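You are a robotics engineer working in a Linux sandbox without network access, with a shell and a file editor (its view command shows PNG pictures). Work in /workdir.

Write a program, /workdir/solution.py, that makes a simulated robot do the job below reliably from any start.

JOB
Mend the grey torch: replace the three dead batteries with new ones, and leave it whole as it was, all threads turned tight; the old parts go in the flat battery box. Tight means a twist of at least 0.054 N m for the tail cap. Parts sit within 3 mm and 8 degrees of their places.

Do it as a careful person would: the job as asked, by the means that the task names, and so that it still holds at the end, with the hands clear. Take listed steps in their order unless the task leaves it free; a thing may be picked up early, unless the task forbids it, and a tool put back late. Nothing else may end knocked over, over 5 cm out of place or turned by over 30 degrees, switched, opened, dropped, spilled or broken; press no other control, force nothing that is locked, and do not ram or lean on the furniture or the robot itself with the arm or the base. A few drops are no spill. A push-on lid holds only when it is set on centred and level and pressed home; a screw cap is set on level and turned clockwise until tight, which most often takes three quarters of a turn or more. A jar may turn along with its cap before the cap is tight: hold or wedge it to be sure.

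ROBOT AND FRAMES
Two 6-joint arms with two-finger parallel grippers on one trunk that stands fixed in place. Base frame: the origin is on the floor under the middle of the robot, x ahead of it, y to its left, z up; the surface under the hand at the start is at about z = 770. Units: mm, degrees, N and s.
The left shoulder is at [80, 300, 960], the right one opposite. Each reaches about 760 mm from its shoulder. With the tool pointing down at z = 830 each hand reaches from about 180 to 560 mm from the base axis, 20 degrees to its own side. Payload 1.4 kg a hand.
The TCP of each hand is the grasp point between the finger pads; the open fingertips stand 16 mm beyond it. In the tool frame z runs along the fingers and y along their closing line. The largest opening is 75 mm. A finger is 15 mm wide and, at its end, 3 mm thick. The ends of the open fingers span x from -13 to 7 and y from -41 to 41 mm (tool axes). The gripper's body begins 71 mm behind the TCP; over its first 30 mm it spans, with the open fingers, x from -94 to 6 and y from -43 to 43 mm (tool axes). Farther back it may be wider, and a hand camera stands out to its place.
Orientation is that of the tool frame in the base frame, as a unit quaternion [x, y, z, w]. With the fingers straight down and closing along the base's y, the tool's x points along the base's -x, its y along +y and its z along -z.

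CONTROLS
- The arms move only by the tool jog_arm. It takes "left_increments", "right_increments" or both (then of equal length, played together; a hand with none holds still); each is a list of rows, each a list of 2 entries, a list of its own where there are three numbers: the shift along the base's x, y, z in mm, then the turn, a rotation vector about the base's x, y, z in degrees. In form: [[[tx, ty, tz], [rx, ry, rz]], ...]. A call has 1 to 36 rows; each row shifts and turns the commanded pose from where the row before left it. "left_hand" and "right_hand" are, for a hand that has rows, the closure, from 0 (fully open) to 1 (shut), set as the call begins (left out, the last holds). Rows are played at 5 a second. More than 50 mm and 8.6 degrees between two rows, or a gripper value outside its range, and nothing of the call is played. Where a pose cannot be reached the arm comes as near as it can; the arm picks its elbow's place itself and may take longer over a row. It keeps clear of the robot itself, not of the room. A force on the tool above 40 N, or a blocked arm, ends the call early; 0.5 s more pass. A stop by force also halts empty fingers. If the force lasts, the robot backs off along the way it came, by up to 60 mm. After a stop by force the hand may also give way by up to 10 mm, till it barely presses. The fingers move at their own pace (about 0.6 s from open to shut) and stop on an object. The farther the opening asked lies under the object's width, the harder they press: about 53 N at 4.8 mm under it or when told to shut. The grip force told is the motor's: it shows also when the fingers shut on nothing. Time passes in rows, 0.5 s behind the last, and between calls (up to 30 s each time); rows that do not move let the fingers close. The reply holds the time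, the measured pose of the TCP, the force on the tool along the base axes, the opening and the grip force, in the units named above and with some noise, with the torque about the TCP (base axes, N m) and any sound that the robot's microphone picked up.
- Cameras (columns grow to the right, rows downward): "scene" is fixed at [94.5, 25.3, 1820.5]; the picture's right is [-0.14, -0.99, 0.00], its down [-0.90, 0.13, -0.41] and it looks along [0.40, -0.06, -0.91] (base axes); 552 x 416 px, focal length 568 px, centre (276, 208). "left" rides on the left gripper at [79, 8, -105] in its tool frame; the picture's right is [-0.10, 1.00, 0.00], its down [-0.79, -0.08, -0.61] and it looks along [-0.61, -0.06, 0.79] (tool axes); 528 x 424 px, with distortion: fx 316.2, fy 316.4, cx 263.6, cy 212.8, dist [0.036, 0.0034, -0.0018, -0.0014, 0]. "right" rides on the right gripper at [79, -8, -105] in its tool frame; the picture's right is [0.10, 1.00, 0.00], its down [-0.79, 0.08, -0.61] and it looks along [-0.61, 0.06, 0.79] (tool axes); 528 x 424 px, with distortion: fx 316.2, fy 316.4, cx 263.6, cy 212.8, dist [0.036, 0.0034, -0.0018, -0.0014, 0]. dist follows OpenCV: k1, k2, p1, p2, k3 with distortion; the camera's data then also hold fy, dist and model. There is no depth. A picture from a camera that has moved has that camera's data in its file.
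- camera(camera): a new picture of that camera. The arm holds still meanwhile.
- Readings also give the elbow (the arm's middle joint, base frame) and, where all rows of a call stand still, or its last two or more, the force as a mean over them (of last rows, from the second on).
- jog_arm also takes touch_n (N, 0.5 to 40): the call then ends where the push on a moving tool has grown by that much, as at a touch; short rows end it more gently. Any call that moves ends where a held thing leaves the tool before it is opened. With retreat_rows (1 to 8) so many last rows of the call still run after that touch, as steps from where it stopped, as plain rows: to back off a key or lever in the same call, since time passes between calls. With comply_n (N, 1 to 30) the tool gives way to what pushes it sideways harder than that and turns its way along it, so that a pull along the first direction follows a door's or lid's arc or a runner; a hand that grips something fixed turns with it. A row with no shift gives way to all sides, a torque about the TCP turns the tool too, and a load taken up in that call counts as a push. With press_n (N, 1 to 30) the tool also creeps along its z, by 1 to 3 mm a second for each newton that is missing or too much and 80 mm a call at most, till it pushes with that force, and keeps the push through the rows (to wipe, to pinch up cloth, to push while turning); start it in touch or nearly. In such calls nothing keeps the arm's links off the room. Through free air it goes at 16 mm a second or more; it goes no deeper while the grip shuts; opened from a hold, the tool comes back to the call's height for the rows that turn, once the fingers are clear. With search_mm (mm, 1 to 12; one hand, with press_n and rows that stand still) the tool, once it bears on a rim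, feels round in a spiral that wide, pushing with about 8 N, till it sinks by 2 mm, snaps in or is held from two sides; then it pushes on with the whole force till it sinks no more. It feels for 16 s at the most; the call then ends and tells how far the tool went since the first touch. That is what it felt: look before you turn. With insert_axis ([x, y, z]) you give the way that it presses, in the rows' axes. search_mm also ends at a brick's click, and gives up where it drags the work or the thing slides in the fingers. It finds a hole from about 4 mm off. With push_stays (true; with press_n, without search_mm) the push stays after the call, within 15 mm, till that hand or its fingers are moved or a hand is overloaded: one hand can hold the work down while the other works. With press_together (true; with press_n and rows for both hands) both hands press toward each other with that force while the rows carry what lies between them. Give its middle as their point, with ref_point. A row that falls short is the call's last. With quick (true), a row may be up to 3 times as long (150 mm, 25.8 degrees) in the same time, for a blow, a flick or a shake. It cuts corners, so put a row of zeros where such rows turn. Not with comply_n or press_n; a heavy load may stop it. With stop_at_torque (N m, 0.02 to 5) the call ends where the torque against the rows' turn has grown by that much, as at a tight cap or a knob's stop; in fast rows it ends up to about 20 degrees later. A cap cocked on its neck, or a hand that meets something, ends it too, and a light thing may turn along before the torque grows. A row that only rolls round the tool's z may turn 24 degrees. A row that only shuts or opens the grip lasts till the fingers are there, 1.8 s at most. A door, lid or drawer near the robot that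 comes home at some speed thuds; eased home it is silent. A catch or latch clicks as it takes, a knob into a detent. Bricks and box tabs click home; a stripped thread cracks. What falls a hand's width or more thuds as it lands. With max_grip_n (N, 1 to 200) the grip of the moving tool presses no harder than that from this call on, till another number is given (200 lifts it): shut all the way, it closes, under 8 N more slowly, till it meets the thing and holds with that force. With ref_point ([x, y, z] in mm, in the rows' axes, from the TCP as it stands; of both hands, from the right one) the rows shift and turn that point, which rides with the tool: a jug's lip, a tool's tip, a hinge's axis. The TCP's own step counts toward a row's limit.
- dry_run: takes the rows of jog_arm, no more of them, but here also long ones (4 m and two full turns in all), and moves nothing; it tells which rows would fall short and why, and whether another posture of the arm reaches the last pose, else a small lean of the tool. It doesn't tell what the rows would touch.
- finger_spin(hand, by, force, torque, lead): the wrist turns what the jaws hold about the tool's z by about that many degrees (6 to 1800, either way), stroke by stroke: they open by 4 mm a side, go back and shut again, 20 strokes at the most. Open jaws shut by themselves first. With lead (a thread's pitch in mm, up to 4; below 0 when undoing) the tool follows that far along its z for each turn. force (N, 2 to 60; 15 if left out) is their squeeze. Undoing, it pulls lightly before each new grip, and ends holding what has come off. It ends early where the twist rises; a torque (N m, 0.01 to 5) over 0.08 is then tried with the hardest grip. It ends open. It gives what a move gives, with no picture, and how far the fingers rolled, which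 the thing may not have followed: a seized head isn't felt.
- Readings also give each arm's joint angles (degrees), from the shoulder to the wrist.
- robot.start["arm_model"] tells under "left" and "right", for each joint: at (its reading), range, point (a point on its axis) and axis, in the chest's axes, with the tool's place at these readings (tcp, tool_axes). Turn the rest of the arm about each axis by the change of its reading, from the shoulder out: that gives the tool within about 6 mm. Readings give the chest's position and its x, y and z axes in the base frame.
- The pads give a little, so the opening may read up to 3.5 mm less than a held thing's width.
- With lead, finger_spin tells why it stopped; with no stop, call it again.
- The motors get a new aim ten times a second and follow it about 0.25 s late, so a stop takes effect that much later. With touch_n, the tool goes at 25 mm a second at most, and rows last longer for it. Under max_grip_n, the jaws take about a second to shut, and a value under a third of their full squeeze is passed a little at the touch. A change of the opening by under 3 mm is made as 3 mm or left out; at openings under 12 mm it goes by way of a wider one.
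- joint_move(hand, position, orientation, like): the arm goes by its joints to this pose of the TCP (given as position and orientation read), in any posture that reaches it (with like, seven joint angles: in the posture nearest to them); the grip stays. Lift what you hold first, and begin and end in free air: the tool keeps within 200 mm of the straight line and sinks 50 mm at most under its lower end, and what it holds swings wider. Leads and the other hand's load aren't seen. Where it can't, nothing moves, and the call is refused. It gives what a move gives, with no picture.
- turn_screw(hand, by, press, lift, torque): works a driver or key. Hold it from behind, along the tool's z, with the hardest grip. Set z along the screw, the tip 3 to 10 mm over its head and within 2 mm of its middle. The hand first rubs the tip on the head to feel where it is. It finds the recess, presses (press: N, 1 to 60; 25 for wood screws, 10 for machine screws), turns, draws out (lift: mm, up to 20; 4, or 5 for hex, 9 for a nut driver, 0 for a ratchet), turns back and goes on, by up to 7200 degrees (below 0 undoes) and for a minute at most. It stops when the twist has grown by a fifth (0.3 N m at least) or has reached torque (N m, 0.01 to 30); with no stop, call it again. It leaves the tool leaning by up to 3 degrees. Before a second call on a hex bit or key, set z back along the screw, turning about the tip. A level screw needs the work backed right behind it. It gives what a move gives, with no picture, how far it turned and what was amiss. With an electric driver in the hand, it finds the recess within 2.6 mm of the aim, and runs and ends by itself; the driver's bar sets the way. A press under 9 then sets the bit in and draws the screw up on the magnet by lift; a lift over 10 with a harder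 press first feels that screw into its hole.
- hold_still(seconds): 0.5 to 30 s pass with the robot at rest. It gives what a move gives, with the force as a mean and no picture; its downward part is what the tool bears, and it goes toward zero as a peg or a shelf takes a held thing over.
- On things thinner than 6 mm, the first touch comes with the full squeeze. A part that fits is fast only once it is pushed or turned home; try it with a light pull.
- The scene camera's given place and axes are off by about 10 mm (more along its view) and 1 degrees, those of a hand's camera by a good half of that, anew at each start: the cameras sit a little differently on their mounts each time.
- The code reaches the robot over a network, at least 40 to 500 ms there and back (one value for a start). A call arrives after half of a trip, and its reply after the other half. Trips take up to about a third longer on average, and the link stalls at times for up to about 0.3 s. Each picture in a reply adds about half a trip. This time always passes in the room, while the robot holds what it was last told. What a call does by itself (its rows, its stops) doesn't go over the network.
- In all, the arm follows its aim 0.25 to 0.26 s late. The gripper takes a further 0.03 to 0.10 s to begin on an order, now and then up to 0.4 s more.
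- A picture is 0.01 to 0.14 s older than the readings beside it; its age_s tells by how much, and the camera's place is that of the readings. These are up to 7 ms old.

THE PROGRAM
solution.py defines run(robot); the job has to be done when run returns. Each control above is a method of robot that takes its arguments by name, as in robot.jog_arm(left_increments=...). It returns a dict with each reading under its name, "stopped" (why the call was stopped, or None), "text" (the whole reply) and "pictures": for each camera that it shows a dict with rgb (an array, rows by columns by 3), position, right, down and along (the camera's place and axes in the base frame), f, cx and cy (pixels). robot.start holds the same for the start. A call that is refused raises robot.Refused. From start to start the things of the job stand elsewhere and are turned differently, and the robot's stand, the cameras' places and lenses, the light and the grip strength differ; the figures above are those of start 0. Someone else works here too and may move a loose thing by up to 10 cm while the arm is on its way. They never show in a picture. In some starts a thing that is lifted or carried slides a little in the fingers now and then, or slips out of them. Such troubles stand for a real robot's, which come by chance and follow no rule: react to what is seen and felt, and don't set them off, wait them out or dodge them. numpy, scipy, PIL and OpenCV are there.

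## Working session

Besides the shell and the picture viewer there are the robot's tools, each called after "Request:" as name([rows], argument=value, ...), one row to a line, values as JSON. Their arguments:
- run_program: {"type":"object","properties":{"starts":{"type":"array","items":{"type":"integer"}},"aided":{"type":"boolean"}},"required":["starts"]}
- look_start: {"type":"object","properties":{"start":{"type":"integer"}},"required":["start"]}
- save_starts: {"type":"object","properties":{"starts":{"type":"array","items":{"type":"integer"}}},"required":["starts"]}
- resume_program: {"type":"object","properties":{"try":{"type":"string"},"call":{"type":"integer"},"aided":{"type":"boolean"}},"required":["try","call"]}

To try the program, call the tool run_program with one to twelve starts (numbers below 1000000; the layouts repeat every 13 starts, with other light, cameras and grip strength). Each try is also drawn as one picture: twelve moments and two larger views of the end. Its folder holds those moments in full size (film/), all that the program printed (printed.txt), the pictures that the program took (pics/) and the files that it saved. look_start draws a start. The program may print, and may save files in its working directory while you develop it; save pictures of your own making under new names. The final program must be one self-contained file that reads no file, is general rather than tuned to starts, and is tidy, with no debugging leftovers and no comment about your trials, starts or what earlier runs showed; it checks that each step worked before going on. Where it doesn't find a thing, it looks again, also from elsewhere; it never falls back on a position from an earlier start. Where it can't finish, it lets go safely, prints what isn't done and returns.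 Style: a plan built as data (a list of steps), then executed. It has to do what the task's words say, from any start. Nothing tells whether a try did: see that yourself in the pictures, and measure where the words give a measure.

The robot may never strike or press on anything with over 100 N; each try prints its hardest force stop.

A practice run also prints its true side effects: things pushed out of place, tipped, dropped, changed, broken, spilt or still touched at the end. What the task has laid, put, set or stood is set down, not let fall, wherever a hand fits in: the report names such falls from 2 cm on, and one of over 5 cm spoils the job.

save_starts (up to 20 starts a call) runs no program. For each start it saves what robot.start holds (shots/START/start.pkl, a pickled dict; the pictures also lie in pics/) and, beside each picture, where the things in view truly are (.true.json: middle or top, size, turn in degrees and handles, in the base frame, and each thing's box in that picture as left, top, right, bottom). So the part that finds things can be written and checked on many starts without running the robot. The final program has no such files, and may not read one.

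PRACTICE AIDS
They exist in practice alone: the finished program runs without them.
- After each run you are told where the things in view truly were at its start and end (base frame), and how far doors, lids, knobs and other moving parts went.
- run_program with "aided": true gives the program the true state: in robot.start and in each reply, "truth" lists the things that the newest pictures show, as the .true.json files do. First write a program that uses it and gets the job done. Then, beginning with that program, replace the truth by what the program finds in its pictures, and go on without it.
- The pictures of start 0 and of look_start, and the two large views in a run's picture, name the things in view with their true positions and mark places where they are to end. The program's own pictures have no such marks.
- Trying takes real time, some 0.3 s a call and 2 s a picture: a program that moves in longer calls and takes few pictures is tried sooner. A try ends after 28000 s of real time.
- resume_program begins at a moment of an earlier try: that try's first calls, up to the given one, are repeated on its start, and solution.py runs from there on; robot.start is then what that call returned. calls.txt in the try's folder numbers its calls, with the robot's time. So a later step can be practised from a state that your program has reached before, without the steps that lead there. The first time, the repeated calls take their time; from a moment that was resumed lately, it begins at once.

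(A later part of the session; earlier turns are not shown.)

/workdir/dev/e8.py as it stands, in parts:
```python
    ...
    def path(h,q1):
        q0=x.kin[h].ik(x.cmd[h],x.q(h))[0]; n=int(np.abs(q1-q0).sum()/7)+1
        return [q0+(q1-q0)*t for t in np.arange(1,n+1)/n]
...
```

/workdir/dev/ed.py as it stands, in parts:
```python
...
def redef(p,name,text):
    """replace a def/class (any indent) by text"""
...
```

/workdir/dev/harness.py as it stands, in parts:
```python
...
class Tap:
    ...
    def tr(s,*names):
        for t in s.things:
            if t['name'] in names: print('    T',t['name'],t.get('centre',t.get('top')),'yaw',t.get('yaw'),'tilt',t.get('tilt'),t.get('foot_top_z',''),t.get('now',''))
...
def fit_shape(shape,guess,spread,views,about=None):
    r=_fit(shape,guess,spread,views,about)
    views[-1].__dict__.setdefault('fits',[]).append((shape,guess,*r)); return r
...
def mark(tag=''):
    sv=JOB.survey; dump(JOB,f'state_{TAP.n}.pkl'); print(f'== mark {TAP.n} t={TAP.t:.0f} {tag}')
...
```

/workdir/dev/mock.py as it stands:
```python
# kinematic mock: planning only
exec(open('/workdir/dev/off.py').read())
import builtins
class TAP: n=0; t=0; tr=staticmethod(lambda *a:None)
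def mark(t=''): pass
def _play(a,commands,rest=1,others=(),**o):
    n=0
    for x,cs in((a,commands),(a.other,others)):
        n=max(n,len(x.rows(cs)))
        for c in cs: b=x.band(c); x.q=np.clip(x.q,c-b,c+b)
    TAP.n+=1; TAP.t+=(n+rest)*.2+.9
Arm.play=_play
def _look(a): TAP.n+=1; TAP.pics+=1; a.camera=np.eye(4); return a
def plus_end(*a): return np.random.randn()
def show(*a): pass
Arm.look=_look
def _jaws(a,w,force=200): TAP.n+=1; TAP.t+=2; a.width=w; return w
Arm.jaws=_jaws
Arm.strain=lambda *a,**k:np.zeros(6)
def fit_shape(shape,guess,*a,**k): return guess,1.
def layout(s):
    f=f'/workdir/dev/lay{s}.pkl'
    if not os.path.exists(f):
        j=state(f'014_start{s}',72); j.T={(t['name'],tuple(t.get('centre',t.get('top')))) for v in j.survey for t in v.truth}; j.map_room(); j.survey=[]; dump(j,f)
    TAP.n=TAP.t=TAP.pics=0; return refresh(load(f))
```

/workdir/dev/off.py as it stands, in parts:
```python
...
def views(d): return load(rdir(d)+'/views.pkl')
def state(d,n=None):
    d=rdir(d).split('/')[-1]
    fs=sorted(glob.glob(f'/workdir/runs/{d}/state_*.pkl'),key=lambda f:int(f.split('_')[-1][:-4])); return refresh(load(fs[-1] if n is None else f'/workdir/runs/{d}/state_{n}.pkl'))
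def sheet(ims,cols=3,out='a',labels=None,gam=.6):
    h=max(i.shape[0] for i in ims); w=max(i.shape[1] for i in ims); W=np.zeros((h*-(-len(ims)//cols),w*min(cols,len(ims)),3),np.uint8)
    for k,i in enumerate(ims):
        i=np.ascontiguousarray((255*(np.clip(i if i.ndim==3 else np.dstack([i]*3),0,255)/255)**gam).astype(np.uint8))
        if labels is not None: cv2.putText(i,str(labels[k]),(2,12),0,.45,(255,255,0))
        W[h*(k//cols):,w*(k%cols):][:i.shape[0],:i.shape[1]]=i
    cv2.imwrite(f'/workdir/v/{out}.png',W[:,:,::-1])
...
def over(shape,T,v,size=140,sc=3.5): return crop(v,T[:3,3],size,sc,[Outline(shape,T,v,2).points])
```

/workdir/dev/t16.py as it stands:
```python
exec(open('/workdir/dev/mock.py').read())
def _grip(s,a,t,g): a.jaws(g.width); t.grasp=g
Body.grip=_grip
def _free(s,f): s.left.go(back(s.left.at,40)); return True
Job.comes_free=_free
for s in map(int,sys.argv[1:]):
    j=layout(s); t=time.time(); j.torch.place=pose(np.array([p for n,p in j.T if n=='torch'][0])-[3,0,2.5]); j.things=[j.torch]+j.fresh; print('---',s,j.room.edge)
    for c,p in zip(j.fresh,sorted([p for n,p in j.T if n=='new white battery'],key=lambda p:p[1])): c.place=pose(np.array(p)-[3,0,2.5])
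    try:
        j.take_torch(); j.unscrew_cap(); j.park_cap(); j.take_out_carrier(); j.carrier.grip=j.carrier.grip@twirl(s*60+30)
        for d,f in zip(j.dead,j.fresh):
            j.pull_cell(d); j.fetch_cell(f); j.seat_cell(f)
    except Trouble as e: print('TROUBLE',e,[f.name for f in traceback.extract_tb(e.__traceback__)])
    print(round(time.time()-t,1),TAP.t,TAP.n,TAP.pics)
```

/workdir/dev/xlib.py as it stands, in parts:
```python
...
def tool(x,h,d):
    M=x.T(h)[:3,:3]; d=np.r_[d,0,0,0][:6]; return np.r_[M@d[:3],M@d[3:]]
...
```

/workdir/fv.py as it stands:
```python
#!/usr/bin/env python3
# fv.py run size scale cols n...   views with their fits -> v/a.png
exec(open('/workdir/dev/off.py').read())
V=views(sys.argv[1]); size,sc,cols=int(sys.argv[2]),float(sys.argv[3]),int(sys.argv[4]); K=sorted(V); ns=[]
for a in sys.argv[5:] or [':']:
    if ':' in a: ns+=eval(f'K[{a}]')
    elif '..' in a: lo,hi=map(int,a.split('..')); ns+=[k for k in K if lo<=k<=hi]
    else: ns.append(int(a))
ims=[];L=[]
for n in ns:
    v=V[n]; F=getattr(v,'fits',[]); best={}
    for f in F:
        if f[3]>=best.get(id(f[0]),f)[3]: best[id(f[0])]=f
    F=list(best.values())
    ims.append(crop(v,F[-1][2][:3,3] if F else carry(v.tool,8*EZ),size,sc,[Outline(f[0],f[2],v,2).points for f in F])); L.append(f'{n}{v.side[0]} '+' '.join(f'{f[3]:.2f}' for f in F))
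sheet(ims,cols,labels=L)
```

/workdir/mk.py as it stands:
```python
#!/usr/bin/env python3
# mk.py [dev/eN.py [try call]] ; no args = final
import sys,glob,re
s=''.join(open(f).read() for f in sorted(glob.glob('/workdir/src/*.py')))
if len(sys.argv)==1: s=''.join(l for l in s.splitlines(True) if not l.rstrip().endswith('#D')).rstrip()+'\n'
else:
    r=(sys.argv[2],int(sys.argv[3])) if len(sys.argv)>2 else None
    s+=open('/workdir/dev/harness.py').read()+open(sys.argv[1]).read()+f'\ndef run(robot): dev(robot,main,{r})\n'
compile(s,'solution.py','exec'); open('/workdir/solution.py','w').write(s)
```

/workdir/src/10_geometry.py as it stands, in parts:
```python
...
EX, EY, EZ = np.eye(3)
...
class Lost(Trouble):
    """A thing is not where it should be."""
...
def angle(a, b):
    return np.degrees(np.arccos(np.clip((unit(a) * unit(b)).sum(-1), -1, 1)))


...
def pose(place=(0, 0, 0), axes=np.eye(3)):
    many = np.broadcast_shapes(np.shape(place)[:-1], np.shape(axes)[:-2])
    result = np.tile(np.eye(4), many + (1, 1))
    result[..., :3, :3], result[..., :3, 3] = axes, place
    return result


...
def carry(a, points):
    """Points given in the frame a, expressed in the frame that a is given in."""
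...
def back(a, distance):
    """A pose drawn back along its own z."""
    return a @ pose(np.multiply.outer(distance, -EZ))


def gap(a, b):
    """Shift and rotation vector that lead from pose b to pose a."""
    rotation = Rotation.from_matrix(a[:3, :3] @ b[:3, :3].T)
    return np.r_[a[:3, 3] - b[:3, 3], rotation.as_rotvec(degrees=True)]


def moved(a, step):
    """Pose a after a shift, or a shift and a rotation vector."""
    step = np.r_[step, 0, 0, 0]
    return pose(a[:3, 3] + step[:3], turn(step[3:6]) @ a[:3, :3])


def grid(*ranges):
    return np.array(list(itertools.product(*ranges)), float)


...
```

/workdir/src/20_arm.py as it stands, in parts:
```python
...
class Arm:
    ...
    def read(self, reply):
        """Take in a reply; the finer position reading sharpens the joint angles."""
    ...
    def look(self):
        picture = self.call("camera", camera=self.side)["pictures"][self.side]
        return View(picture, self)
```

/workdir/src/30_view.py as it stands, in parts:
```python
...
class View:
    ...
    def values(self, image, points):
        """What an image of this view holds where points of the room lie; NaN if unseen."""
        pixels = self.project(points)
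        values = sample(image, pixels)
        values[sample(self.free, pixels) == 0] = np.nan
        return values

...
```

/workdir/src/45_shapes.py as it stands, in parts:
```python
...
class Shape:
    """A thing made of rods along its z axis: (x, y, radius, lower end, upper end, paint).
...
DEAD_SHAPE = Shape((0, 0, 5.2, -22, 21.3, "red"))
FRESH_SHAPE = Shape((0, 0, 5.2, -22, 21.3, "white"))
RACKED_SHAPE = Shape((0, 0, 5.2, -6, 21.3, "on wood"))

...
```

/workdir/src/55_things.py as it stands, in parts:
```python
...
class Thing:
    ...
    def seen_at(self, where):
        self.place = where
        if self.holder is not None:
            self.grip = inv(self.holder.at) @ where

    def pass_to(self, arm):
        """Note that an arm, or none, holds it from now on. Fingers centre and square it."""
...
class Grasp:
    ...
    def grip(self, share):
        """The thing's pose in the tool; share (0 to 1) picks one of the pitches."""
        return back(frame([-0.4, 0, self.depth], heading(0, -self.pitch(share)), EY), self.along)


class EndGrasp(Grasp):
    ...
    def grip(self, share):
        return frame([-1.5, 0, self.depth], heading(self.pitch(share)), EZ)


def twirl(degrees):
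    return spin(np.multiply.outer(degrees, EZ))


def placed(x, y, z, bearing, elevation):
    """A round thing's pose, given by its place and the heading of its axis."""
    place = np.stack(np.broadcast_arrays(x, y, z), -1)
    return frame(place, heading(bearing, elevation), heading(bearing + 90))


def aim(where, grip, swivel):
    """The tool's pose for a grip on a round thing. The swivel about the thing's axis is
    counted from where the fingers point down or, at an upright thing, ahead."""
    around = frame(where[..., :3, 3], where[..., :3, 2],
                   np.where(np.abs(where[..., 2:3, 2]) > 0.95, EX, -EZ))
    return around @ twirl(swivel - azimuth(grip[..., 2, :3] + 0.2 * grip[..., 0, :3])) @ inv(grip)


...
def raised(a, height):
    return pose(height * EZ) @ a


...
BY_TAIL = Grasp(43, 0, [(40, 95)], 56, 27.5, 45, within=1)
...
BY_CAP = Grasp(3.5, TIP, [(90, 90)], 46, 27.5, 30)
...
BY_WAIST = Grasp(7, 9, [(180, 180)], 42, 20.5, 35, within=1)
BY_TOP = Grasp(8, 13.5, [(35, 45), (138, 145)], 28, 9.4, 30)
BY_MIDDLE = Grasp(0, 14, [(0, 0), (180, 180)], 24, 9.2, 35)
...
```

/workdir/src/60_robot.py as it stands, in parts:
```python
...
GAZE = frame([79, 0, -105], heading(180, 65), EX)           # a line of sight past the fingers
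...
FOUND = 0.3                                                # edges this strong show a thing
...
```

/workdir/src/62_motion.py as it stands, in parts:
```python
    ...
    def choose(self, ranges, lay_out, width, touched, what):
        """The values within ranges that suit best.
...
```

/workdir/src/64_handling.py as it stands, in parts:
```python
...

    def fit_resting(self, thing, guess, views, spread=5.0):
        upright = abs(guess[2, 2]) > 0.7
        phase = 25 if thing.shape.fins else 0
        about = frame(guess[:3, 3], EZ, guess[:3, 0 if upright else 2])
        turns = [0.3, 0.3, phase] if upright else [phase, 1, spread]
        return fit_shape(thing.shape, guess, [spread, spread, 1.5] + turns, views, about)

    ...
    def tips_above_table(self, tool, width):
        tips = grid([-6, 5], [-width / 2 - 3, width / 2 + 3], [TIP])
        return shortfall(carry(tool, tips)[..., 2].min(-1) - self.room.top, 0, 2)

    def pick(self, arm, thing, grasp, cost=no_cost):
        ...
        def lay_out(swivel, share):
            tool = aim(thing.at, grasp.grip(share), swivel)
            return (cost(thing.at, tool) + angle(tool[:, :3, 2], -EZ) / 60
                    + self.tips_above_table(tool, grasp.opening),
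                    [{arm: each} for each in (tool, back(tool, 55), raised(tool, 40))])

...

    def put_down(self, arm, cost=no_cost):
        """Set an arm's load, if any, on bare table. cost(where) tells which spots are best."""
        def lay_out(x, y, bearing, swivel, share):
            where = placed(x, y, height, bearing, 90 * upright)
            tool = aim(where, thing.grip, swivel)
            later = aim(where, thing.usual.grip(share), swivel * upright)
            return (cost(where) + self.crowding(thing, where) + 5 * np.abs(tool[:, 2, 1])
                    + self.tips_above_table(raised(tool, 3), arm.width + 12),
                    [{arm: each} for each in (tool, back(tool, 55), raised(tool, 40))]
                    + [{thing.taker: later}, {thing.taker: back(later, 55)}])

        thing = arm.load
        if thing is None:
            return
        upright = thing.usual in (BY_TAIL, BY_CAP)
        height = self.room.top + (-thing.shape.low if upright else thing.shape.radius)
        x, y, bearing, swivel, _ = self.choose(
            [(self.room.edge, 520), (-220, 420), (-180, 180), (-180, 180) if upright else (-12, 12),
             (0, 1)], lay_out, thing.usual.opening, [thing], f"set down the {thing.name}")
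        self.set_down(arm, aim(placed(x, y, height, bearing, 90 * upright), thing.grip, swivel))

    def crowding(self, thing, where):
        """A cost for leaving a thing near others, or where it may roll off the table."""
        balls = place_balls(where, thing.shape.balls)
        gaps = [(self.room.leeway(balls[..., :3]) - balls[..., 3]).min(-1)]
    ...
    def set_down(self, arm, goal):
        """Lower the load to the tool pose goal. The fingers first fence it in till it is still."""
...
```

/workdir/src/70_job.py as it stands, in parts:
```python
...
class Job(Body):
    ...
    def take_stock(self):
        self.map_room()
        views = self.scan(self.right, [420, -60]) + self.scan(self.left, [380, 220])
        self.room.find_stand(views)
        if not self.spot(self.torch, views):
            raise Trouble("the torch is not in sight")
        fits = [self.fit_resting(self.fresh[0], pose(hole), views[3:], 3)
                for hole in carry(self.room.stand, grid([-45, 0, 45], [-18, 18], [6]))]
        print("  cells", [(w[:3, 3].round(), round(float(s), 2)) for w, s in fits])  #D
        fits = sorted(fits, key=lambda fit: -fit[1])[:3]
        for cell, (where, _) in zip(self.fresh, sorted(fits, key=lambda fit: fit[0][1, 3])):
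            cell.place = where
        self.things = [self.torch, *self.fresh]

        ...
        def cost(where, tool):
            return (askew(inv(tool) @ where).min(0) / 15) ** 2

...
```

View /workdir/v/a.png

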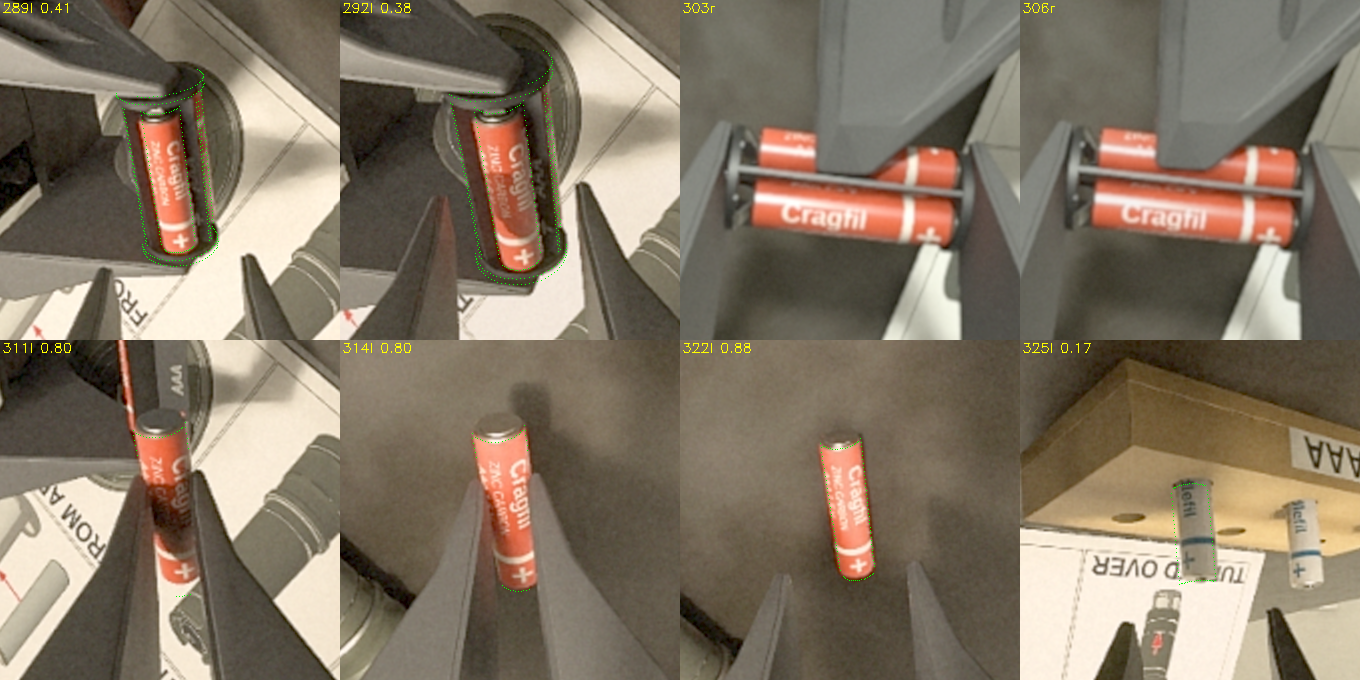

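```bash
cd /workdir && cat > dev/tmp.py <<'E'
exec(open('/workdir/dev/off.py').read())
V=views('030'); v=V[325]; j=state('030',322); sh,g,w,s=v.fits[0]; ims=[];L=[]
for name,shape in (('wood',RACKED_SHAPE),('none',Shape((0,0,5.2,-6,21.3,None))),('none+ring',Shape((0,0,5.2,-6,21.3,None),rings=[(5.25,11.8,None),(5.25,13.6,None)])),('both',Shape((0,0,5.2,-6,21.3,None),(0,0,5.2,-6,8,'on wood')))):
    for d in ([0,0,0],[4,4,0],[-4,3,0],[30,0,0],[0,22,0]):
        t=j.fresh[0]; t.shape=shape; w,s=j.fit_resting(t,moved(g,d),[v]); print(name,d,gap(w,g)[:3],round(s,2))
        if d==[0,0,0]: ims.append(over(shape,w,v,100,3)); L.append(name)
sheet(ims,4,labels=L)
E
python dev/tmp.py
```

```text
wood [0, 0, 0] [ 0.41 -1.48 -0.23] 0.17
wood [4, 4, 0] [ 2.36 -0.04 -0.99] 0.12
wood [-4, 3, 0] [-5.97  1.62 -0.  ] 0.11
wood [30, 0, 0] [29.17  0.86  1.58] 0.23
wood [0, 22, 0] [ 3.7  18.25  0.32] 0.01
none [0, 0, 0] [ 0.26 -0.18 -0.17] 0.71
none [4, 4, 0] [ 3.71  2.54 -0.83] 0.73
none [-4, 3, 0] [-0.22 -0.59 -0.05] 0.67
none [30, 0, 0] [25.08  5.21 -0.33] 0.29
none [0, 22, 0] [-4.44 23.74 -0.72] 0.05
none+ring [0, 0, 0] [-3.82 -3.41  0.35] 0.52
none+ring [4, 4, 0] [ 4.08  2.81 -0.97] 0.53
none+ring [-4, 3, 0] [-4.79 -4.13  0.62] 0.48
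none+ring [30, 0, 0] [25.16  5.72 -0.52] 0.21
none+ring [0, 22, 0] [-0.07 12.94 -1.77] 0.2
both [0, 0, 0] [ 2.95  1.99 -0.39] 0.52
both [4, 4, 0] [ 4.08  2.84 -0.79] 0.53
both [-4, 3, 0] [ 2.85  1.93 -0.36] 0.49
both [30, 0, 0] [24.49  4.84 -0.35] 0.25
both [0, 22, 0] [-4.17 24.36 -0.67] 0.01
```

View /workdir/v/a.png

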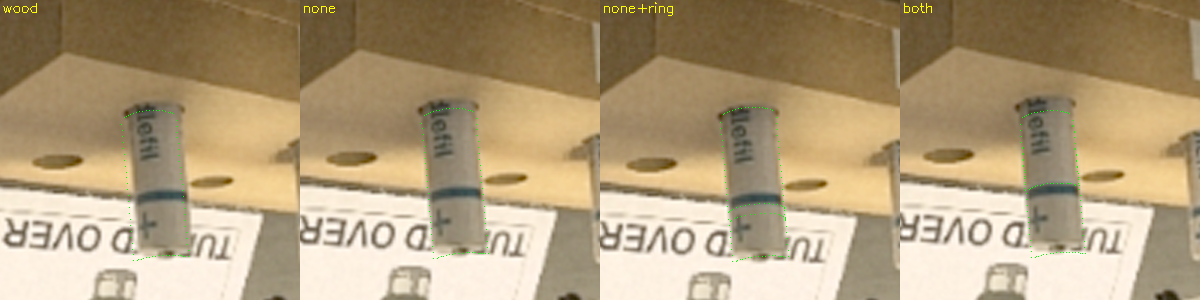

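```bash
cd /workdir && cat > dev/tmp.py <<'E'
exec(open('/workdir/dev/off.py').read())
import os
for d in sorted(glob.glob('/workdir/runs/02[5-8]*')):
    d=d.split('/')[-1]
    try: V=views(d); j=state(d)
    except Exception as e: print(d,e); continue
    vs=[v for v in V.values() if 'take_stock' in v.tag or 'scan' in v.tag]; print(d,[(v.n,v.side[0]) for v in vs])
    if len(vs)<6 or j.room is None: continue
    for name,shape in (('wood',RACKED_SHAPE),('none',Shape((0,0,5.2,-6,21.3,None)))):
        t=j.fresh[0]; t.shape=shape
        print(name,[round(float(j.fit_resting(t,pose(h),vs[3:6],3)[1]),2) for h in carry(j.room.stand, grid([-45, 0, 45], [-18, 18], [6]))])
E
python dev/tmp.py
```

```text
025_start3 []
026_start3 [(74, 'r'), (76, 'r'), (78, 'r'), (80, 'l'), (82, 'l'), (84, 'l')]
wood [0.05, 0.23, 0.02, 0.2, -0.06, 0.39]
none [0.18, 0.15, 0.11, 0.1, 0.2, 0.21]
027_start3 [(74, 'r'), (76, 'r'), (78, 'r'), (80, 'l'), (82, 'l'), (84, 'l')]
wood [0.01, 0.5, 0.01, 0.62, 0.02, 0.6]
none [0.4, 0.3, 0.5, 0.47, 0.25, 0.44]
028_start3 [(74, 'r'), (76, 'r'), (78, 'r'), (80, 'l'), (82, 'l'), (84, 'l')]
wood [0.03, 0.49, 0.03, 0.6, -0.0, 0.55]
none [0.41, 0.29, 0.51, 0.46, 0.35, 0.41]
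```

```bash
cd /workdir && cat > dev/tmp.py <<'E'
import sys; sys.path.insert(0,'/workdir/dev'); from ed import *
sub('45','RACKED_SHAPE = Shape((0, 0, 5.2, -6, 21.3, "on wood"))','''RACKED_SHAPE = Shape((0, 0, 5.2, -6, 21.3, None))
FILLED_HOLE = Shape((0, 0, 5.2, -6, 21.3, "on wood"))''')
sub('64','''    def fit_resting(self, thing, guess, views, spread=5.0):
        upright = abs(guess[2, 2]) > 0.7
        phase = 25 if thing.shape.fins else 0
''','''    def fit_resting(self, thing, guess, views, spread=4.0):
        upright = abs(guess[2, 2]) > 0.7
        phase = 25 if thing.shape.fins else 0
''',
'angle(tool[:, :3, 2], -EZ) / 60\n','angle((tool + tool @ GAZE)[:, :3, 2], -EZ) / 40\n')
sub('70','''        fits = [self.fit_resting(self.fresh[0], pose(hole), views[3:], 3)
''','''        fits = [fit_shape(FILLED_HOLE, pose(hole), [3, 3, 1.5, 0, 0, 0], views[3:])
''')
E
python dev/tmp.py; cat > dev/e18.py <<'E'
def main(j):
    P=lambda f,*a:(f,a)
    for f,a in (P(j.fetch_cell,j.fresh[0]),P(j.seat_cell,j.fresh[0])):
        f(*a); TAP.tr('torch','battery carrier'); mark(f.__name__)
E
./mk.py dev/e18.py 030_start3 322
```

```text
(no output)
```

Request:
resume_program(try="030_start3", call=322, aided=true)

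```text
start 3: the program ran to its end; ended at 662 s after 12 calls; force stops 0; side effects: torch carrier is still touched; tc cell is still touched; picture: runs/031_start3/film.png
truly, at the start (base frame, mm): torch middle [316.0, 228.0, 822.0], turned -39.0 degrees; new white battery middle [387.0, 355.0, 798.0], turned 149.0 degrees; new white battery middle [386.0, 310.0, 798.0], turned 149.0 degrees; new white battery middle [386.0, 265.0, 798.0], turned 149.0 degrees; tail cap middle [316.0, 228.0, 867.0], turned -39.0 degrees; flat battery box top [556.0, -125.0, 773.0], turned -77.0 degrees; lower case middle [415.0, -305.0, 796.0], turned -90.0 degrees; battery stand middle [404.0, 310.0, 781.0], turned -91.0 degrees; grey torch button middle [316.0, 228.0, 875.0], slid to -0.0 (shut 0.0, open 2.0); assembly board middle [355.0, -305.0, 779.0], turned -90.0 degrees; upper case middle [305.0, -305.0, 792.0], turned -90.0 degrees; grey torch zoom head middle [316.0, 228.0, 786.0], slid to 0.0 (shut 0.0, open 14.0); dynamo middle [415.0, -170.0, 791.0], turned -90.0 degrees; lamp board middle [415.0, -440.0, 794.0], turned -90.0 degrees; test battery box middle [542.0, -280.0, 791.0], turned -95.0 degrees; untested alkaline battery middle [542.0, -306.0, 779.0], turned 17.0 degrees
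truly, at the end (base frame, mm): battery carrier middle [483.0, -80.0, 845.0], turned 106.0 degrees; torch middle [347.0, 28.0, 786.0], turned 91.0 degrees; new white battery middle [387.0, 356.0, 798.0], turned 144.0 degrees; new white battery middle [386.0, 311.0, 798.0], turned 144.0 degrees; new white battery middle [384.0, 267.0, 835.0], turned -170.0 degrees; tail cap middle [338.0, 419.0, 779.0], turned -171.0 degrees; dead battery middle [344.0, 105.0, 775.0], turned -27.0 degrees; dead battery middle [484.0, -85.0, 849.0], turned 8.0 degrees; flat battery box top [556.0, -125.0, 773.0], turned -77.0 degrees; grey torch carrier third contact spring middle [462.0, -89.0, 843.0], slid to 1.2 (shut 0.0, open 3.0); grey torch carrier first contact spring middle [462.0, -76.0, 842.0], slid to -0.0 (shut 0.0, open 3.0); battery stand middle [404.0, 310.0, 781.0], turned -91.0 degrees; small gear middle [415.0, -105.0, 788.0], turned -90.0 degrees; flat alkaline battery middle [556.0, -125.0, 800.0], turned -127.0 degrees; storage cell middle [405.0, -53.0, 789.0], turned -90.0 degrees; flat alkaline battery middle [556.0, -125.0, 789.0], turned 76.0 degrees
truly, parts that move: grey torch button slides from 0 (shut) to 2 (open) mm: -0 at the start, -0 to -0 on the way, -0 at the end; grey torch zoom head slides from 0 (shut) to 14 (open) mm: 0 at the start, 0 to 0.1 on the way, 0.1 at the end; grey torch carrier third contact spring slides from 0 (shut) to 3 (open) mm: 1.2 at the start, 1.2 to 1.2 on the way, 1.2 at the end; grey torch carrier first contact spring slides from 0 (shut) to 3 (open) mm: 1.2 at the start, -0 to 1.5 on the way, -0 at the end; grey torch carrier second contact spring slides from 0 (shut) to 3 (open) mm: 1.2 at the start, 1.2 to 1.2 on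 the way, 1.2 at the end
^^^^^^^^^^^^^^^^^^^^^
  File "solution.py", line 1214, in choose
    raise OutOfReach(f"there is no room or reach to {what}")
<run_path>.OutOfReach: there is no room or reach to set down the new cell
```

```bash
cd /workdir && ./lg; ./fv.py 031 170 1.6 5
```

```text
 choose pick up the new cell [90.2 0.5] 1.83
 choose make way [480. -78.6 854.76 -0.93] 1.99
 measure 326 new cell [ 0.15 -0.43 -0.05 -0.03 0.03 0. ] 0.45
 measure 328 new cell [ 0.47 1.47 -0.1 0.04 0.05 -0. ] 0.59
 measure 330 new cell [ 0.15 0.35 -0.55 0.01 0.04 -0. ] 0.8
 grip 333 new cell 9.2
 choose set down the new cell [418.54 133.56 180. -0.01 0.16] 101.69
 cost [0.] [418.5 133.6 180. -0. 0.2]
 [('left', ([ 33., 22., 141., -22., 112., 24.]), np.float64(35.0))] room [-3.3]
 [('left', ([ 37., 8., 146., -11., 115., 28.]), np.float64(30.0))] room [35.8]
 [('left', ([ 33., 13., 139., -12., 112., 24.]), np.float64(37.0))] room [36.7]
 [('left', ([22., 45., 87., 48., 90., 22.]), np.float64(42.0))] room [15.1]
 [('left', ([22., 40., 83., 58., 90., 22.]), np.float64(32.0))] room [40.1]
Traceback (most recent call last):
 File "solution.py", line 1861, in dev
 try: main(JOB)
 ~~~~^^^^^
 File "solution.py", line 1868, in main
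 f(*a); TAP.tr('torch','battery carrier'); mark(f.__name__)
 ~^^^^
 File "solution.py", line 1747, in fetch_cell
 self.put_down(self.left)
 ~~~~~~~~~~~~~^^^^^^^^^^^
 File "solution.py", line 1462, in put_down
 x, y, bearing, swivel, _ = self.choose(
 ~~~~~~~~~~~^
 File "solution.py", line 1214, in choose
 raise OutOfReach(f"there is no room or reach to {what}")
<run_path>.OutOfReach: there is no room or reach to set down the new cell

== mark 334 t=661 end
```

View /workdir/v/a.png

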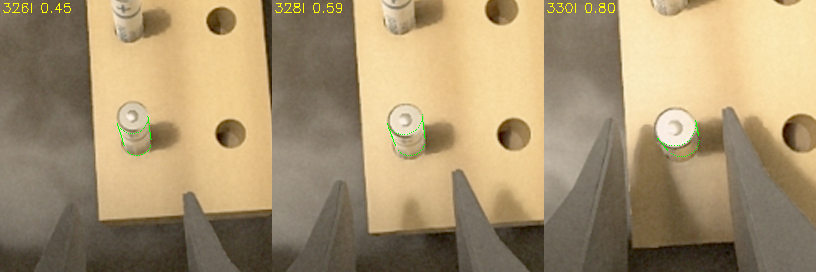

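```bash
cd /workdir && cat > dev/tmp.py <<'E'
import sys; sys.path.insert(0,'/workdir/dev'); from ed import *
sub('55','[(35, 45), (138, 145)]','[(25, 37), (143, 155)]')
redef('64','put_down','''
    def put_down(self, arm, cost=no_cost):
        """Set an arm's load, if any, on bare table. cost(where) tells which spots are best."""
        def lay_out(x, y, rise, bearing, swivel, share):
            where = placed(x, y, height, bearing, 90 * upright)
            tool = aim(raised(where, np.maximum(rise, 0)), thing.grip, swivel)
            later = aim(where, thing.usual.grip(share), swivel * upright)
            return (cost(where) + self.crowding(thing, where) + 5 * np.abs(tool[:, 2, 1])
                    + self.tips_above_table(raised(tool, 2), arm.width + 12) + np.maximum(rise, 0),
                    [{arm: each} for each in (tool, back(tool, 55), raised(tool, 40))]
                    + [{thing.taker: later}, {thing.taker: back(later, 55)}])

        thing = arm.load
        if thing is None:
            return
        upright = thing.usual in (BY_TAIL, BY_CAP)
        height = self.room.top + (-thing.shape.low if upright else thing.shape.radius)
        x, y, rise, bearing, swivel, _ = self.choose(
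            [(self.room.edge, 520), (-220, 420), (-20, 10), (-180, 180),
             (-180, 180) if upright else (-12, 12), (0, 1)],
            lay_out, thing.usual.opening, [thing], f"set down the {thing.name}")
        where = placed(x, y, height + max(rise, 0), bearing, 90 * upright)
        self.set_down(arm, aim(where, thing.grip, swivel))
''')
E
python dev/tmp.py; (for s in 0 1 2 3 4 5 6 7 9 10 11; do echo $s; done) | xargs -P 4 -I{} sh -c 'python dev/t16.py {} | grep -v "^  \(measure\|askew\|seated\|tilt\|ring\)" | grep "TROUBLE\|---\|^[0-9]" | tr "\n" " "; echo'; nproc
```

```text
--- 3 228.0 
--- 0 324.0 
--- 2 176.0 
--- 1 228.0 
--- 4 228.0 
--- 5 280.0 
--- 7 176.0 
--- 6 228.0 
--- 9 176.0 
--- 11 176.0 
--- 10 284.0 
2Traceback (most recent call last):
  File "/workdir/dev/t16.py", line 10, in <module>
    j.take_torch(); j.unscrew_cap(); j.park_cap(); j.take_out_carrier(); j.carrier.grip=j.carrier.grip@twirl(s*60+30)
                                     ~~~~~~~~~~^^
  File "<string>", line 1660, in park_cap
  File "<string>", line 1462, in put_down
  File "<string>", line 1206, in choose
  File "<string>", line 1189, in rate
  File "<string>", line 1450, in lay_out
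  File "<string>", line 1075, in raised
ValueError: operands could not be broadcast together with shapes (12000,) (3,) 
Traceback (most recent call last):
  File "/workdir/dev/t16.py", line 10, in <module>
    j.take_torch(); j.unscrew_cap(); j.park_cap(); j.take_out_carrier(); j.carrier.grip=j.carrier.grip@twirl(s*60+30)
                                     ~~~~~~~~~~^^
  File "<string>", line 1660, in park_cap
  File "<string>", line 1462, in put_down
  File "<string>", line 1206, in choose
  File "<string>", line 1189, in rate
  File "<string>", line 1450, in lay_out
  File "<string>", line 1075, in raised
ValueError: operands could not be broadcast together with shapes (12000,) (3,) 
Traceback (most recent call last):
  File "/workdir/dev/t16.py", line 10, in <module>
    j.take_torch(); j.unscrew_cap(); j.park_cap(); j.take_out_carrier(); j.carrier.grip=j.carrier.grip@twirl(s*60+30)
                                     ~~~~~~~~~~^^
  File "<string>", line 1660, in park_cap
  File "<string>", line 1462, in put_down
  File "<string>", line 1206, in choose
  File "<string>", line 1189, in rate
  File "<string>", line 1450, in lay_out
  File "<string>", line 1075, in raised
ValueError: operands could not be broadcast together with shapes (12000,) (3,) 
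Traceback (most recent call last):
  File "/workdir/dev/t16.py", line 10, in <module>
    j.take_torch(); j.unscrew_cap(); j.park_cap(); j.take_out_carrier(); j.carrier.grip=j.carrier.grip@twirl(s*60+30)
                                     ~~~~~~~~~~^^
  File "<string>", line 1660, in park_cap
  File "<string>", line 1462, in put_down
  File "<string>", line 1206, in choose
  File "<string>", line 1189, in rate
  File "<string>", line 1450, in lay_out
  File "<string>", line 1075, in raised
ValueError: operands could not be broadcast together with shapes (12000,) (3,) 
Traceback (most recent call last):
  File "/workdir/dev/t16.py", line 10, in <module>
    j.take_torch(); j.unscrew_cap(); j.park_cap(); j.take_out_carrier(); j.carrier.grip=j.carrier.grip@twirl(s*60+30)
                                     ~~~~~~~~~~^^
  File "<string>", line 1660, in park_cap
  File "<string>", line 1462, in put_down
  File "<string>", line 1206, in choose
  File "<string>", line 1189, in rate
  File "<string>", line 1450, in lay_out
  File "<string>", line 1075, in raised
ValueError: operands could not be broadcast together with shapes (12000,) (3,) 
Traceback (most recent call last):
  File "/workdir/dev/t16.py", line 10, in <module>
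    j.take_torch(); j.unscrew_cap(); j.park_cap(); j.take_out_carrier(); j.carrier.grip=j.carrier.grip@twirl(s*60+30)
                                     ~~~~~~~~~~^^
  File "<string>", line 1660, in park_cap
  File "<string>", line 1462, in put_down
  File "<string>", line 1206, in choose
  File "<string>", line 1189, in rate
  File "<string>", line 1450, in lay_out
  File "<string>", line 1075, in raised
ValueError: operands could not be broadcast together with shapes (12000,) (3,) 
Traceback (most recent call last):
  File "/workdir/dev/t16.py", line 10, in <module>
    j.take_torch(); j.unscrew_cap(); j.park_cap(); j.take_out_carrier(); j.carrier.grip=j.carrier.grip@twirl(s*60+30)
                                     ~~~~~~~~~~^^
  File "<string>", line 1660, in park_cap
  File "<string>", line 1462, in put_down
  File "<string>", line 1206, in choose
  File "<string>", line 1189, in rate
  File "<string>", line 1450, in lay_out
  File "<string>", line 1075, in raised
ValueError: operands could not be broadcast together with shapes (12000,) (3,) 
Traceback (most recent call last):
  File "/workdir/dev/t16.py", line 10, in <module>
    j.take_torch(); j.unscrew_cap(); j.park_cap(); j.take_out_carrier(); j.carrier.grip=j.carrier.grip@twirl(s*60+30)
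                                     ~~~~~~~~~~^^
  File "<string>", line 1660, in park_cap
  File "<string>", line 1462, in put_down
  File "<string>", line 1206, in choose
  File "<string>", line 1189, in rate
  File "<string>", line 1450, in lay_out
  File "<string>", line 1075, in raised
ValueError: operands could not be broadcast together with shapes (12000,) (3,) 
Traceback (most recent call last):
  File "/workdir/dev/t16.py", line 10, in <module>
    j.take_torch(); j.unscrew_cap(); j.park_cap(); j.take_out_carrier(); j.carrier.grip=j.carrier.grip@twirl(s*60+30)
                                     ~~~~~~~~~~^^
  File "<string>", line 1660, in park_cap
  File "<string>", line 1462, in put_down
  File "<string>", line 1206, in choose
  File "<string>", line 1189, in rate
  File "<string>", line 1450, in lay_out
  File "<string>", line 1075, in raised
ValueError: operands could not be broadcast together with shapes (12000,) (3,) 
Traceback (most recent call last):
  File "/workdir/dev/t16.py", line 10, in <module>
    j.take_torch(); j.unscrew_cap(); j.park_cap(); j.take_out_carrier(); j.carrier.grip=j.carrier.grip@twirl(s*60+30)
                                     ~~~~~~~~~~^^
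  File "<string>", line 1660, in park_cap
  File "<string>", line 1462, in put_down
  File "<string>", line 1206, in choose
  File "<string>", line 1189, in rate
  File "<string>", line 1450, in lay_out
  File "<string>", line 1075, in raised
ValueError: operands could not be broadcast together with shapes (12000,) (3,) 
Traceback (most recent call last):
  File "/workdir/dev/t16.py", line 10, in <module>
    j.take_torch(); j.unscrew_cap(); j.park_cap(); j.take_out_carrier(); j.carrier.grip=j.carrier.grip@twirl(s*60+30)
                                     ~~~~~~~~~~^^
  File "<string>", line 1660, in park_cap
  File "<string>", line 1462, in put_down
  File "<string>", line 1206, in choose
  File "<string>", line 1189, in rate
  File "<string>", line 1450, in lay_out
  File "<string>", line 1075, in raised
ValueError: operands could not be broadcast together with shapes (12000,) (3,) 
```

```bash
cd /workdir && cat > dev/tmp.py <<'E'
import sys; sys.path.insert(0,'/workdir/dev'); from ed import *
sub('55','return pose(height * EZ) @ a','return pose(np.multiply.outer(height, EZ)) @ a')
E
python dev/tmp.py; python dev/t16.py 3 2>&1 | grep "choose\|TROUBLE\|Error" | sed -n '9,16p'; ./mk.py dev/e18.py 030_start3 322
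```

```text
  choose pull a cell [326.45  69.85 868.67  35.1   -0.2   69.8  113.89   0.54] 1.17
  choose set down the dead cell [337.83 112.78 -14.24 -30.37  -0.12   0.07] 0.92
  choose make way [480.   -27.91 872.35 -22.33] 2.9
  choose pick up the new cell [84.62  0.5 ] 2.75
  choose set down the new cell [417.36 152.88 -16.67 180.    -0.01   0.37] 0.38
  choose pick up the new cell [0.81 0.22] 0.58
  choose put in a cell [318.99  98.6  900.02  44.37  17.15  80.2  -55.52   0.42] 2.01
  choose make way [436.95 179.93 850.   -14.84] 1.39
```

Request:
resume_program(try="030_start3", call=322, aided=true)

```text
start 3: the program ran to its end; ended at 668 s after 15 calls; force stops 0; side effects: torch carrier is still touched; tc cell is still touched; picture: runs/032_start3/film.png
truly, at the start (base frame, mm): torch middle [316.0, 228.0, 822.0], turned -39.0 degrees; new white battery middle [387.0, 355.0, 798.0], turned 149.0 degrees; new white battery middle [386.0, 310.0, 798.0], turned 149.0 degrees; new white battery middle [386.0, 265.0, 798.0], turned 149.0 degrees; tail cap middle [316.0, 228.0, 867.0], turned -39.0 degrees; flat battery box top [556.0, -125.0, 773.0], turned -77.0 degrees; lower case middle [415.0, -305.0, 796.0], turned -90.0 degrees; battery stand middle [404.0, 310.0, 781.0], turned -91.0 degrees; grey torch button middle [316.0, 228.0, 875.0], slid to -0.0 (shut 0.0, open 2.0); assembly board middle [355.0, -305.0, 779.0], turned -90.0 degrees; upper case middle [305.0, -305.0, 792.0], turned -90.0 degrees; grey torch zoom head middle [316.0, 228.0, 786.0], slid to 0.0 (shut 0.0, open 14.0); dynamo middle [415.0, -170.0, 791.0], turned -90.0 degrees; lamp board middle [415.0, -440.0, 794.0], turned -90.0 degrees;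 test battery box middle [542.0, -280.0, 791.0], turned -95.0 degrees; untested alkaline battery middle [542.0, -306.0, 779.0], turned 17.0 degrees
truly, at the end (base frame, mm): battery carrier middle [484.0, -39.0, 846.0], turned 108.0 degrees; torch middle [347.0, 28.0, 786.0], turned 91.0 degrees; new white battery middle [387.0, 355.0, 798.0], turned 145.0 degrees; new white battery middle [386.0, 310.0, 798.0], turned 144.0 degrees; new white battery middle [418.0, 143.0, 806.0], turned 180.0 degrees; tail cap middle [338.0, 419.0, 779.0], turned -171.0 degrees; dead battery middle [344.0, 105.0, 775.0], turned -27.0 degrees; dead battery middle [484.0, -39.0, 839.0], turned -171.0 degrees; dead battery middle [485.0, -44.0, 850.0], turned 9.0 degrees; flat battery box top [556.0, -125.0, 773.0], turned -77.0 degrees; grey torch carrier third contact spring middle [463.0, -49.0, 843.0], slid to 1.2 (shut 0.0, open 3.0); grey torch carrier first contact spring middle [462.0, -36.0, 842.0], slid to -0.0 (shut 0.0, open 3.0); storage cell middle [405.0, -53.0, 789.0], turned -90.0 degrees; small gear middle [415.0, -105.0, 788.0], turned -90.0 degrees; grey torch zoom head middle [384.0, 28.0, 786.0], slid to 0.1 (shut 0.0, open 14.0); flat alkaline battery middle [556.0, -125.0, 800.0], turned -127.0 degrees
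truly, parts that move: grey torch button slides from 0 (shut) to 2 (open) mm: -0 at the start, -0 to -0 on the way, -0 at the end; grey torch zoom head slides from 0 (shut) to 14 (open) mm: 0 at the start, 0 to 0.1 on the way, 0.1 at the end; grey torch carrier third contact spring slides from 0 (shut) to 3 (open) mm: 1.2 at the start, 1.2 to 1.2 on the way, 1.2 at the end; grey torch carrier first contact spring slides from 0 (shut) to 3 (open) mm: -0 at the start, -0 to -0 on the way, -0 at the end
self.measure(arm.load, [arm.look()])
    ~~~~~~~~~~~~^^^^^^^^^^^^^^^^^^^^^^^^
  File "solution.py", line 1382, in measure
    raise Lost(thing)
<run_path>.Lost: the new cell is not where it should be
```

```bash
cd /workdir && ./lg; ./fv.py 032 170 1.6 5
```

```text
 choose pick up the new cell [65.61 0.5 ] 2.57
 measure 325 new cell [-0.04 -1.07 0.1 -0.03 0.04 -0. ] 0.66
 measure 327 new cell [-0.11 0.16 0.09 -0.02 0.08 0. ] 0.69
 measure 329 new cell [ 0.44 0.25 0.25 -0.07 0.03 0. ] 0.7
 grip 334 new cell 9.2
 choose set down the new cell [ 416.21 139.54 -17.64 -180. -0.01 0.17] 0.96
 measure 337 new cell [ 0. 0. 0. -0. 0. 0.] 0.0
Traceback (most recent call last):
 File "solution.py", line 1863, in dev
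 try: main(JOB)
 ~~~~^^^^^
 File "solution.py", line 1870, in main
 f(*a); TAP.tr('torch','battery carrier'); mark(f.__name__)
 ~^^^^
 File "solution.py", line 1749, in fetch_cell
 self.put_down(self.left)
 ~~~~~~~~~~~~~^^^^^^^^^^^
 File "solution.py", line 1467, in put_down
 self.set_down(arm, aim(where, thing.grip, swivel))
 ~~~~~~~~~~~~~^^^^^^^^^^^^^^^^^^^^^^^^^^^^^^^^^^^^^
 File "solution.py", line 1484, in set_down
 self.check_grip(arm)
 ~~~~~~~~~~~~~~~^^^^^
 File "solution.py", line 1498, in check_grip
 self.measure(arm.load, [arm.look()])
 ~~~~~~~~~~~~^^^^^^^^^^^^^^^^^^^^^^^^
 File "solution.py", line 1382, in measure
 raise Lost(thing)
<run_path>.Lost: the new cell is not where it should be

== mark 337 t=668 end
```

View /workdir/v/a.png

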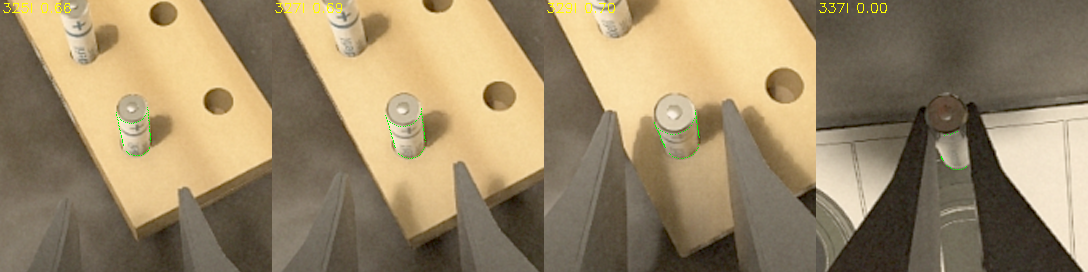

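```bash
cd /workdir && cat > dev/tmp.py <<'E'
import sys; sys.path.insert(0,'/workdir/dev'); from ed import *
redef('64','measure','''
    def measure(self, thing, views, needed=True):
        """Correct a thing's pose from pictures in which it should be about where expected."""
        if thing.holder is not None and [view.side for view in views] == [thing.holder.side]:
            thing.pass_to(thing.holder)
        fit = self.fit_resting if thing.holder is None else self.fit_held
        where, strength = max((fit(thing, thing.at @ twirl(phase), views) for phase in thing.phases),
                              key=lambda each: each[1])
        print("  measure", TAP.n, thing.name, gap(where, thing.at), round(float(strength), 2))  #D
        if strength > (FOUND if thing.holder is None else FOUND / 2):
            thing.seen_at(where)
            thing.phases = [0]
        elif needed:
            raise Lost(thing)
''')
sub('64','self.measure(arm.load, [arm.look()])','self.measure(arm.load, [arm.look()], needed=False)')
sub('45','FRESH_SHAPE = Shape((0, 0, 5.2, -22, 21.3, "white"))','FRESH_SHAPE = Shape((0, 0, 5.2, -22, 21.3, "white"), rings=[(5.1, 21.3, None)])',
'RACKED_SHAPE = Shape((0, 0, 5.2, -6, 21.3, None))','RACKED_SHAPE = Shape((0, 0, 5.2, -6, 21.3, None), rings=FRESH_SHAPE.rings)')
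E
python dev/tmp.py; ./mk.py dev/e18.py 030_start3 322
```

```text
(no output)
```

Request:
resume_program(try="030_start3", call=322, aided=true)

```text
start 3: the program ran to its end; ended at 768 s after 82 calls; force stops 0; side effects: torch carrier is still touched; picture: runs/033_start3/film.png
truly, at the start (base frame, mm): torch middle [316.0, 228.0, 822.0], turned -39.0 degrees; new white battery middle [387.0, 355.0, 798.0], turned 149.0 degrees; new white battery middle [386.0, 310.0, 798.0], turned 149.0 degrees; new white battery middle [386.0, 265.0, 798.0], turned 149.0 degrees; tail cap middle [316.0, 228.0, 867.0], turned -39.0 degrees; flat battery box top [556.0, -125.0, 773.0], turned -77.0 degrees; lower case middle [415.0, -305.0, 796.0], turned -90.0 degrees; battery stand middle [404.0, 310.0, 781.0], turned -91.0 degrees; grey torch button middle [316.0, 228.0, 875.0], slid to -0.0 (shut 0.0, open 2.0); assembly board middle [355.0, -305.0, 779.0], turned -90.0 degrees; upper case middle [305.0, -305.0, 792.0], turned -90.0 degrees; grey torch zoom head middle [316.0, 228.0, 786.0], slid to 0.0 (shut 0.0, open 14.0); dynamo middle [415.0, -170.0, 791.0], turned -90.0 degrees; lamp board middle [415.0, -440.0, 794.0], turned -90.0 degrees; test battery box middle [542.0, -280.0, 791.0], turned -95.0 degrees; untested alkaline battery middle [542.0, -306.0, 779.0], turned 17.0 degrees
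truly, at the end (base frame, mm): battery carrier middle [342.0, 50.0, 894.0], turned 162.0 degrees; torch middle [347.0, 28.0, 786.0], turned 91.0 degrees; new white battery middle [387.0, 355.0, 798.0], turned 147.0 degrees; new white battery middle [386.0, 310.0, 798.0], turned 147.0 degrees; new white battery middle [336.0, 55.0, 898.0], turned 36.0 degrees; tail cap middle [338.0, 419.0, 779.0], turned -171.0 degrees; dead battery middle [344.0, 105.0, 775.0], turned -27.0 degrees; dead battery middle [346.0, 45.0, 896.0], turned 36.0 degrees; flat battery box top [556.0, -125.0, 773.0], turned -77.0 degrees; grey torch carrier third contact spring middle [332.0, 34.0, 880.0], slid to 1.2 (shut 0.0, open 3.0); grey torch carrier first contact spring middle [322.0, 42.0, 883.0], slid to 1.2 (shut 0.0, open 3.0); grey torch zoom head middle [384.0, 28.0, 786.0], slid to 0.1 (shut 0.0, open 14.0); storage cell middle [325.0, -53.0, 789.0], turned -90.0 degrees; drive gear middle [310.0, -105.0, 792.0], turned -90.0 degrees; middle gear middle [310.0, -170.0, 786.0], turned -90.0 degrees; dynamo middle [415.0, -170.0, 791.0], turned -90.0 degrees
truly, parts that move: grey torch button slides from 0 (shut) to 2 (open) mm: -0 at the start, -0 to -0 on the way, -0 at the end; grey torch zoom head slides from 0 (shut) to 14 (open) mm: 0 at the start, 0 to 0.1 on the way, 0.1 at the end; grey torch carrier third contact spring slides from 0 (shut) to 3 (open) mm: 1.2 at the start, 1.2 to 1.2 on the way, 1.2 at the end; grey torch carrier first contact spring slides from 0 (shut) to 3 (open) mm: -0 at the start, -0 to 1.9 on the way, 1.2 at the end
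```

```bash
cd /workdir && ./lg | grep -v '^ *[~^]*$'; ./fv.py 033 170 1.6 5 3:
```

```text
 choose pick up the new cell [65.61 0.5 ] 2.57
 measure 325 new cell [ 0. -1.18 0.15 -0.02 0.06 -0. ] 0.61
 measure 327 new cell [-0.12 0.22 0.18 -0.02 0.08 0. ] 0.63
 measure 329 new cell [ 0.73 1.4 -0.06 0.06 0.18 -0. ] 0.68
 grip 335 new cell 9.2
 choose set down the new cell [413.42 169.6 -16.98 180. -0.01 0.37] 0.37
 measure 339 new cell [ 0. 0. 0. -0. 0. 0.] 0.0
 measure 348 new cell [-0.45 -0.06 -1.68 -0. 0.85 0.27] 1.31
 T battery carrier [484.0, -39.0, 847.0] yaw 108.0 tilt 108 [823.0, 870.0] 
 T torch [347.0, 28.0, 786.0] yaw 91.0 tilt 90 [767.0, 805.0] 
== mark 348 t=685 fetch_cell
 askew [6.49]
 choose pick up the new cell [0.71 0.48] 0.58
 measure 351 new cell [ 1.51 -0.11 -0.94 -0. 0.71 -0.22] 1.46
 measure 353 new cell [ 0.43 -0.06 -0.66 0. 0.47 -0.11] 1.47
 measure 356 new cell [ 0.67 -0.04 -0.33 0. 0.17 -0.02] 1.38
 grip 358 new cell 9.2
 measure 360 new cell [ 0.13 -0.17 -0.05 0.01 -0.4 0.24] 1.18
 choose put in a cell [ 336.48 42.9 896.99 -139.46 -40.31 -77.4 89.29 0.09] 2.0
 measure 364 carrier [-1.08 0.86 1.26 -3.66 -2.61 -3.93] 0.48
 measure 369 carrier [0.89 1.87 2.24 1.84 2.75 3.21] 0.55
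 measure 373 carrier [ 3.46 -0.28 -1.76 2.04 1.66 1.7 ] 0.37
 measure 373 carrier [-0.78 -0.55 -0.77 1.09 3.03 4.03] 0.65
 measure 373 new cell [-0.49 0.83 1.94 -0.08 0.77 -0.57] 0.75
== mark 373 t=727 before seating
 measure 393 carrier [-3.31 3.54 5.85 8.22 7.49 9.19] 0.66
 # 398 left [314.26 45.32 912.44] q [ 68.9 14. 122.7 30. 131.9 -76.5] F [-5.9 0.6 5.4] M [-0.06 -0.04 -0.05] w 4.8
 # 398 right [336.64 37.82 904.39] q [ 28.1 41.4 102.9 12.1 14.8 63.6] F [ 6.4 0.8 -5.5] M [-0.15 -0.16 -0.1 ] w 53.2
 # 400 left [313.92 46.89 908.71] q [ 68.7 14.3 122.9 30.2 131.3 -76.6] F [-11.6 -0.6 10.4] M [ 0.03 -0.13 0.02] w 4.8
 # 400 right [337.95 40.51 905.93] q [ 28.3 41. 104.5 7. 14.7 68.3] F [ 14.1 1.5 -12.1] M [ 0.19 -0.13 0.02] w 52.8
 measure 404 carrier [ 3.4 -2.16 -1.8 4.15 3.75 4.31] 0.58
 seated [ 0.51 0.01 -17.64 -0.04 0.01 22.36] 1.1292358242403029
 T battery carrier [342.0, 50.0, 894.0] yaw 162.0 tilt 132 [863.0, 924.0] 
 T torch [347.0, 28.0, 786.0] yaw 91.0 tilt 90 [767.0, 805.0] 
== mark 404 t=768 seat_cell
== mark 404 t=768 end
```

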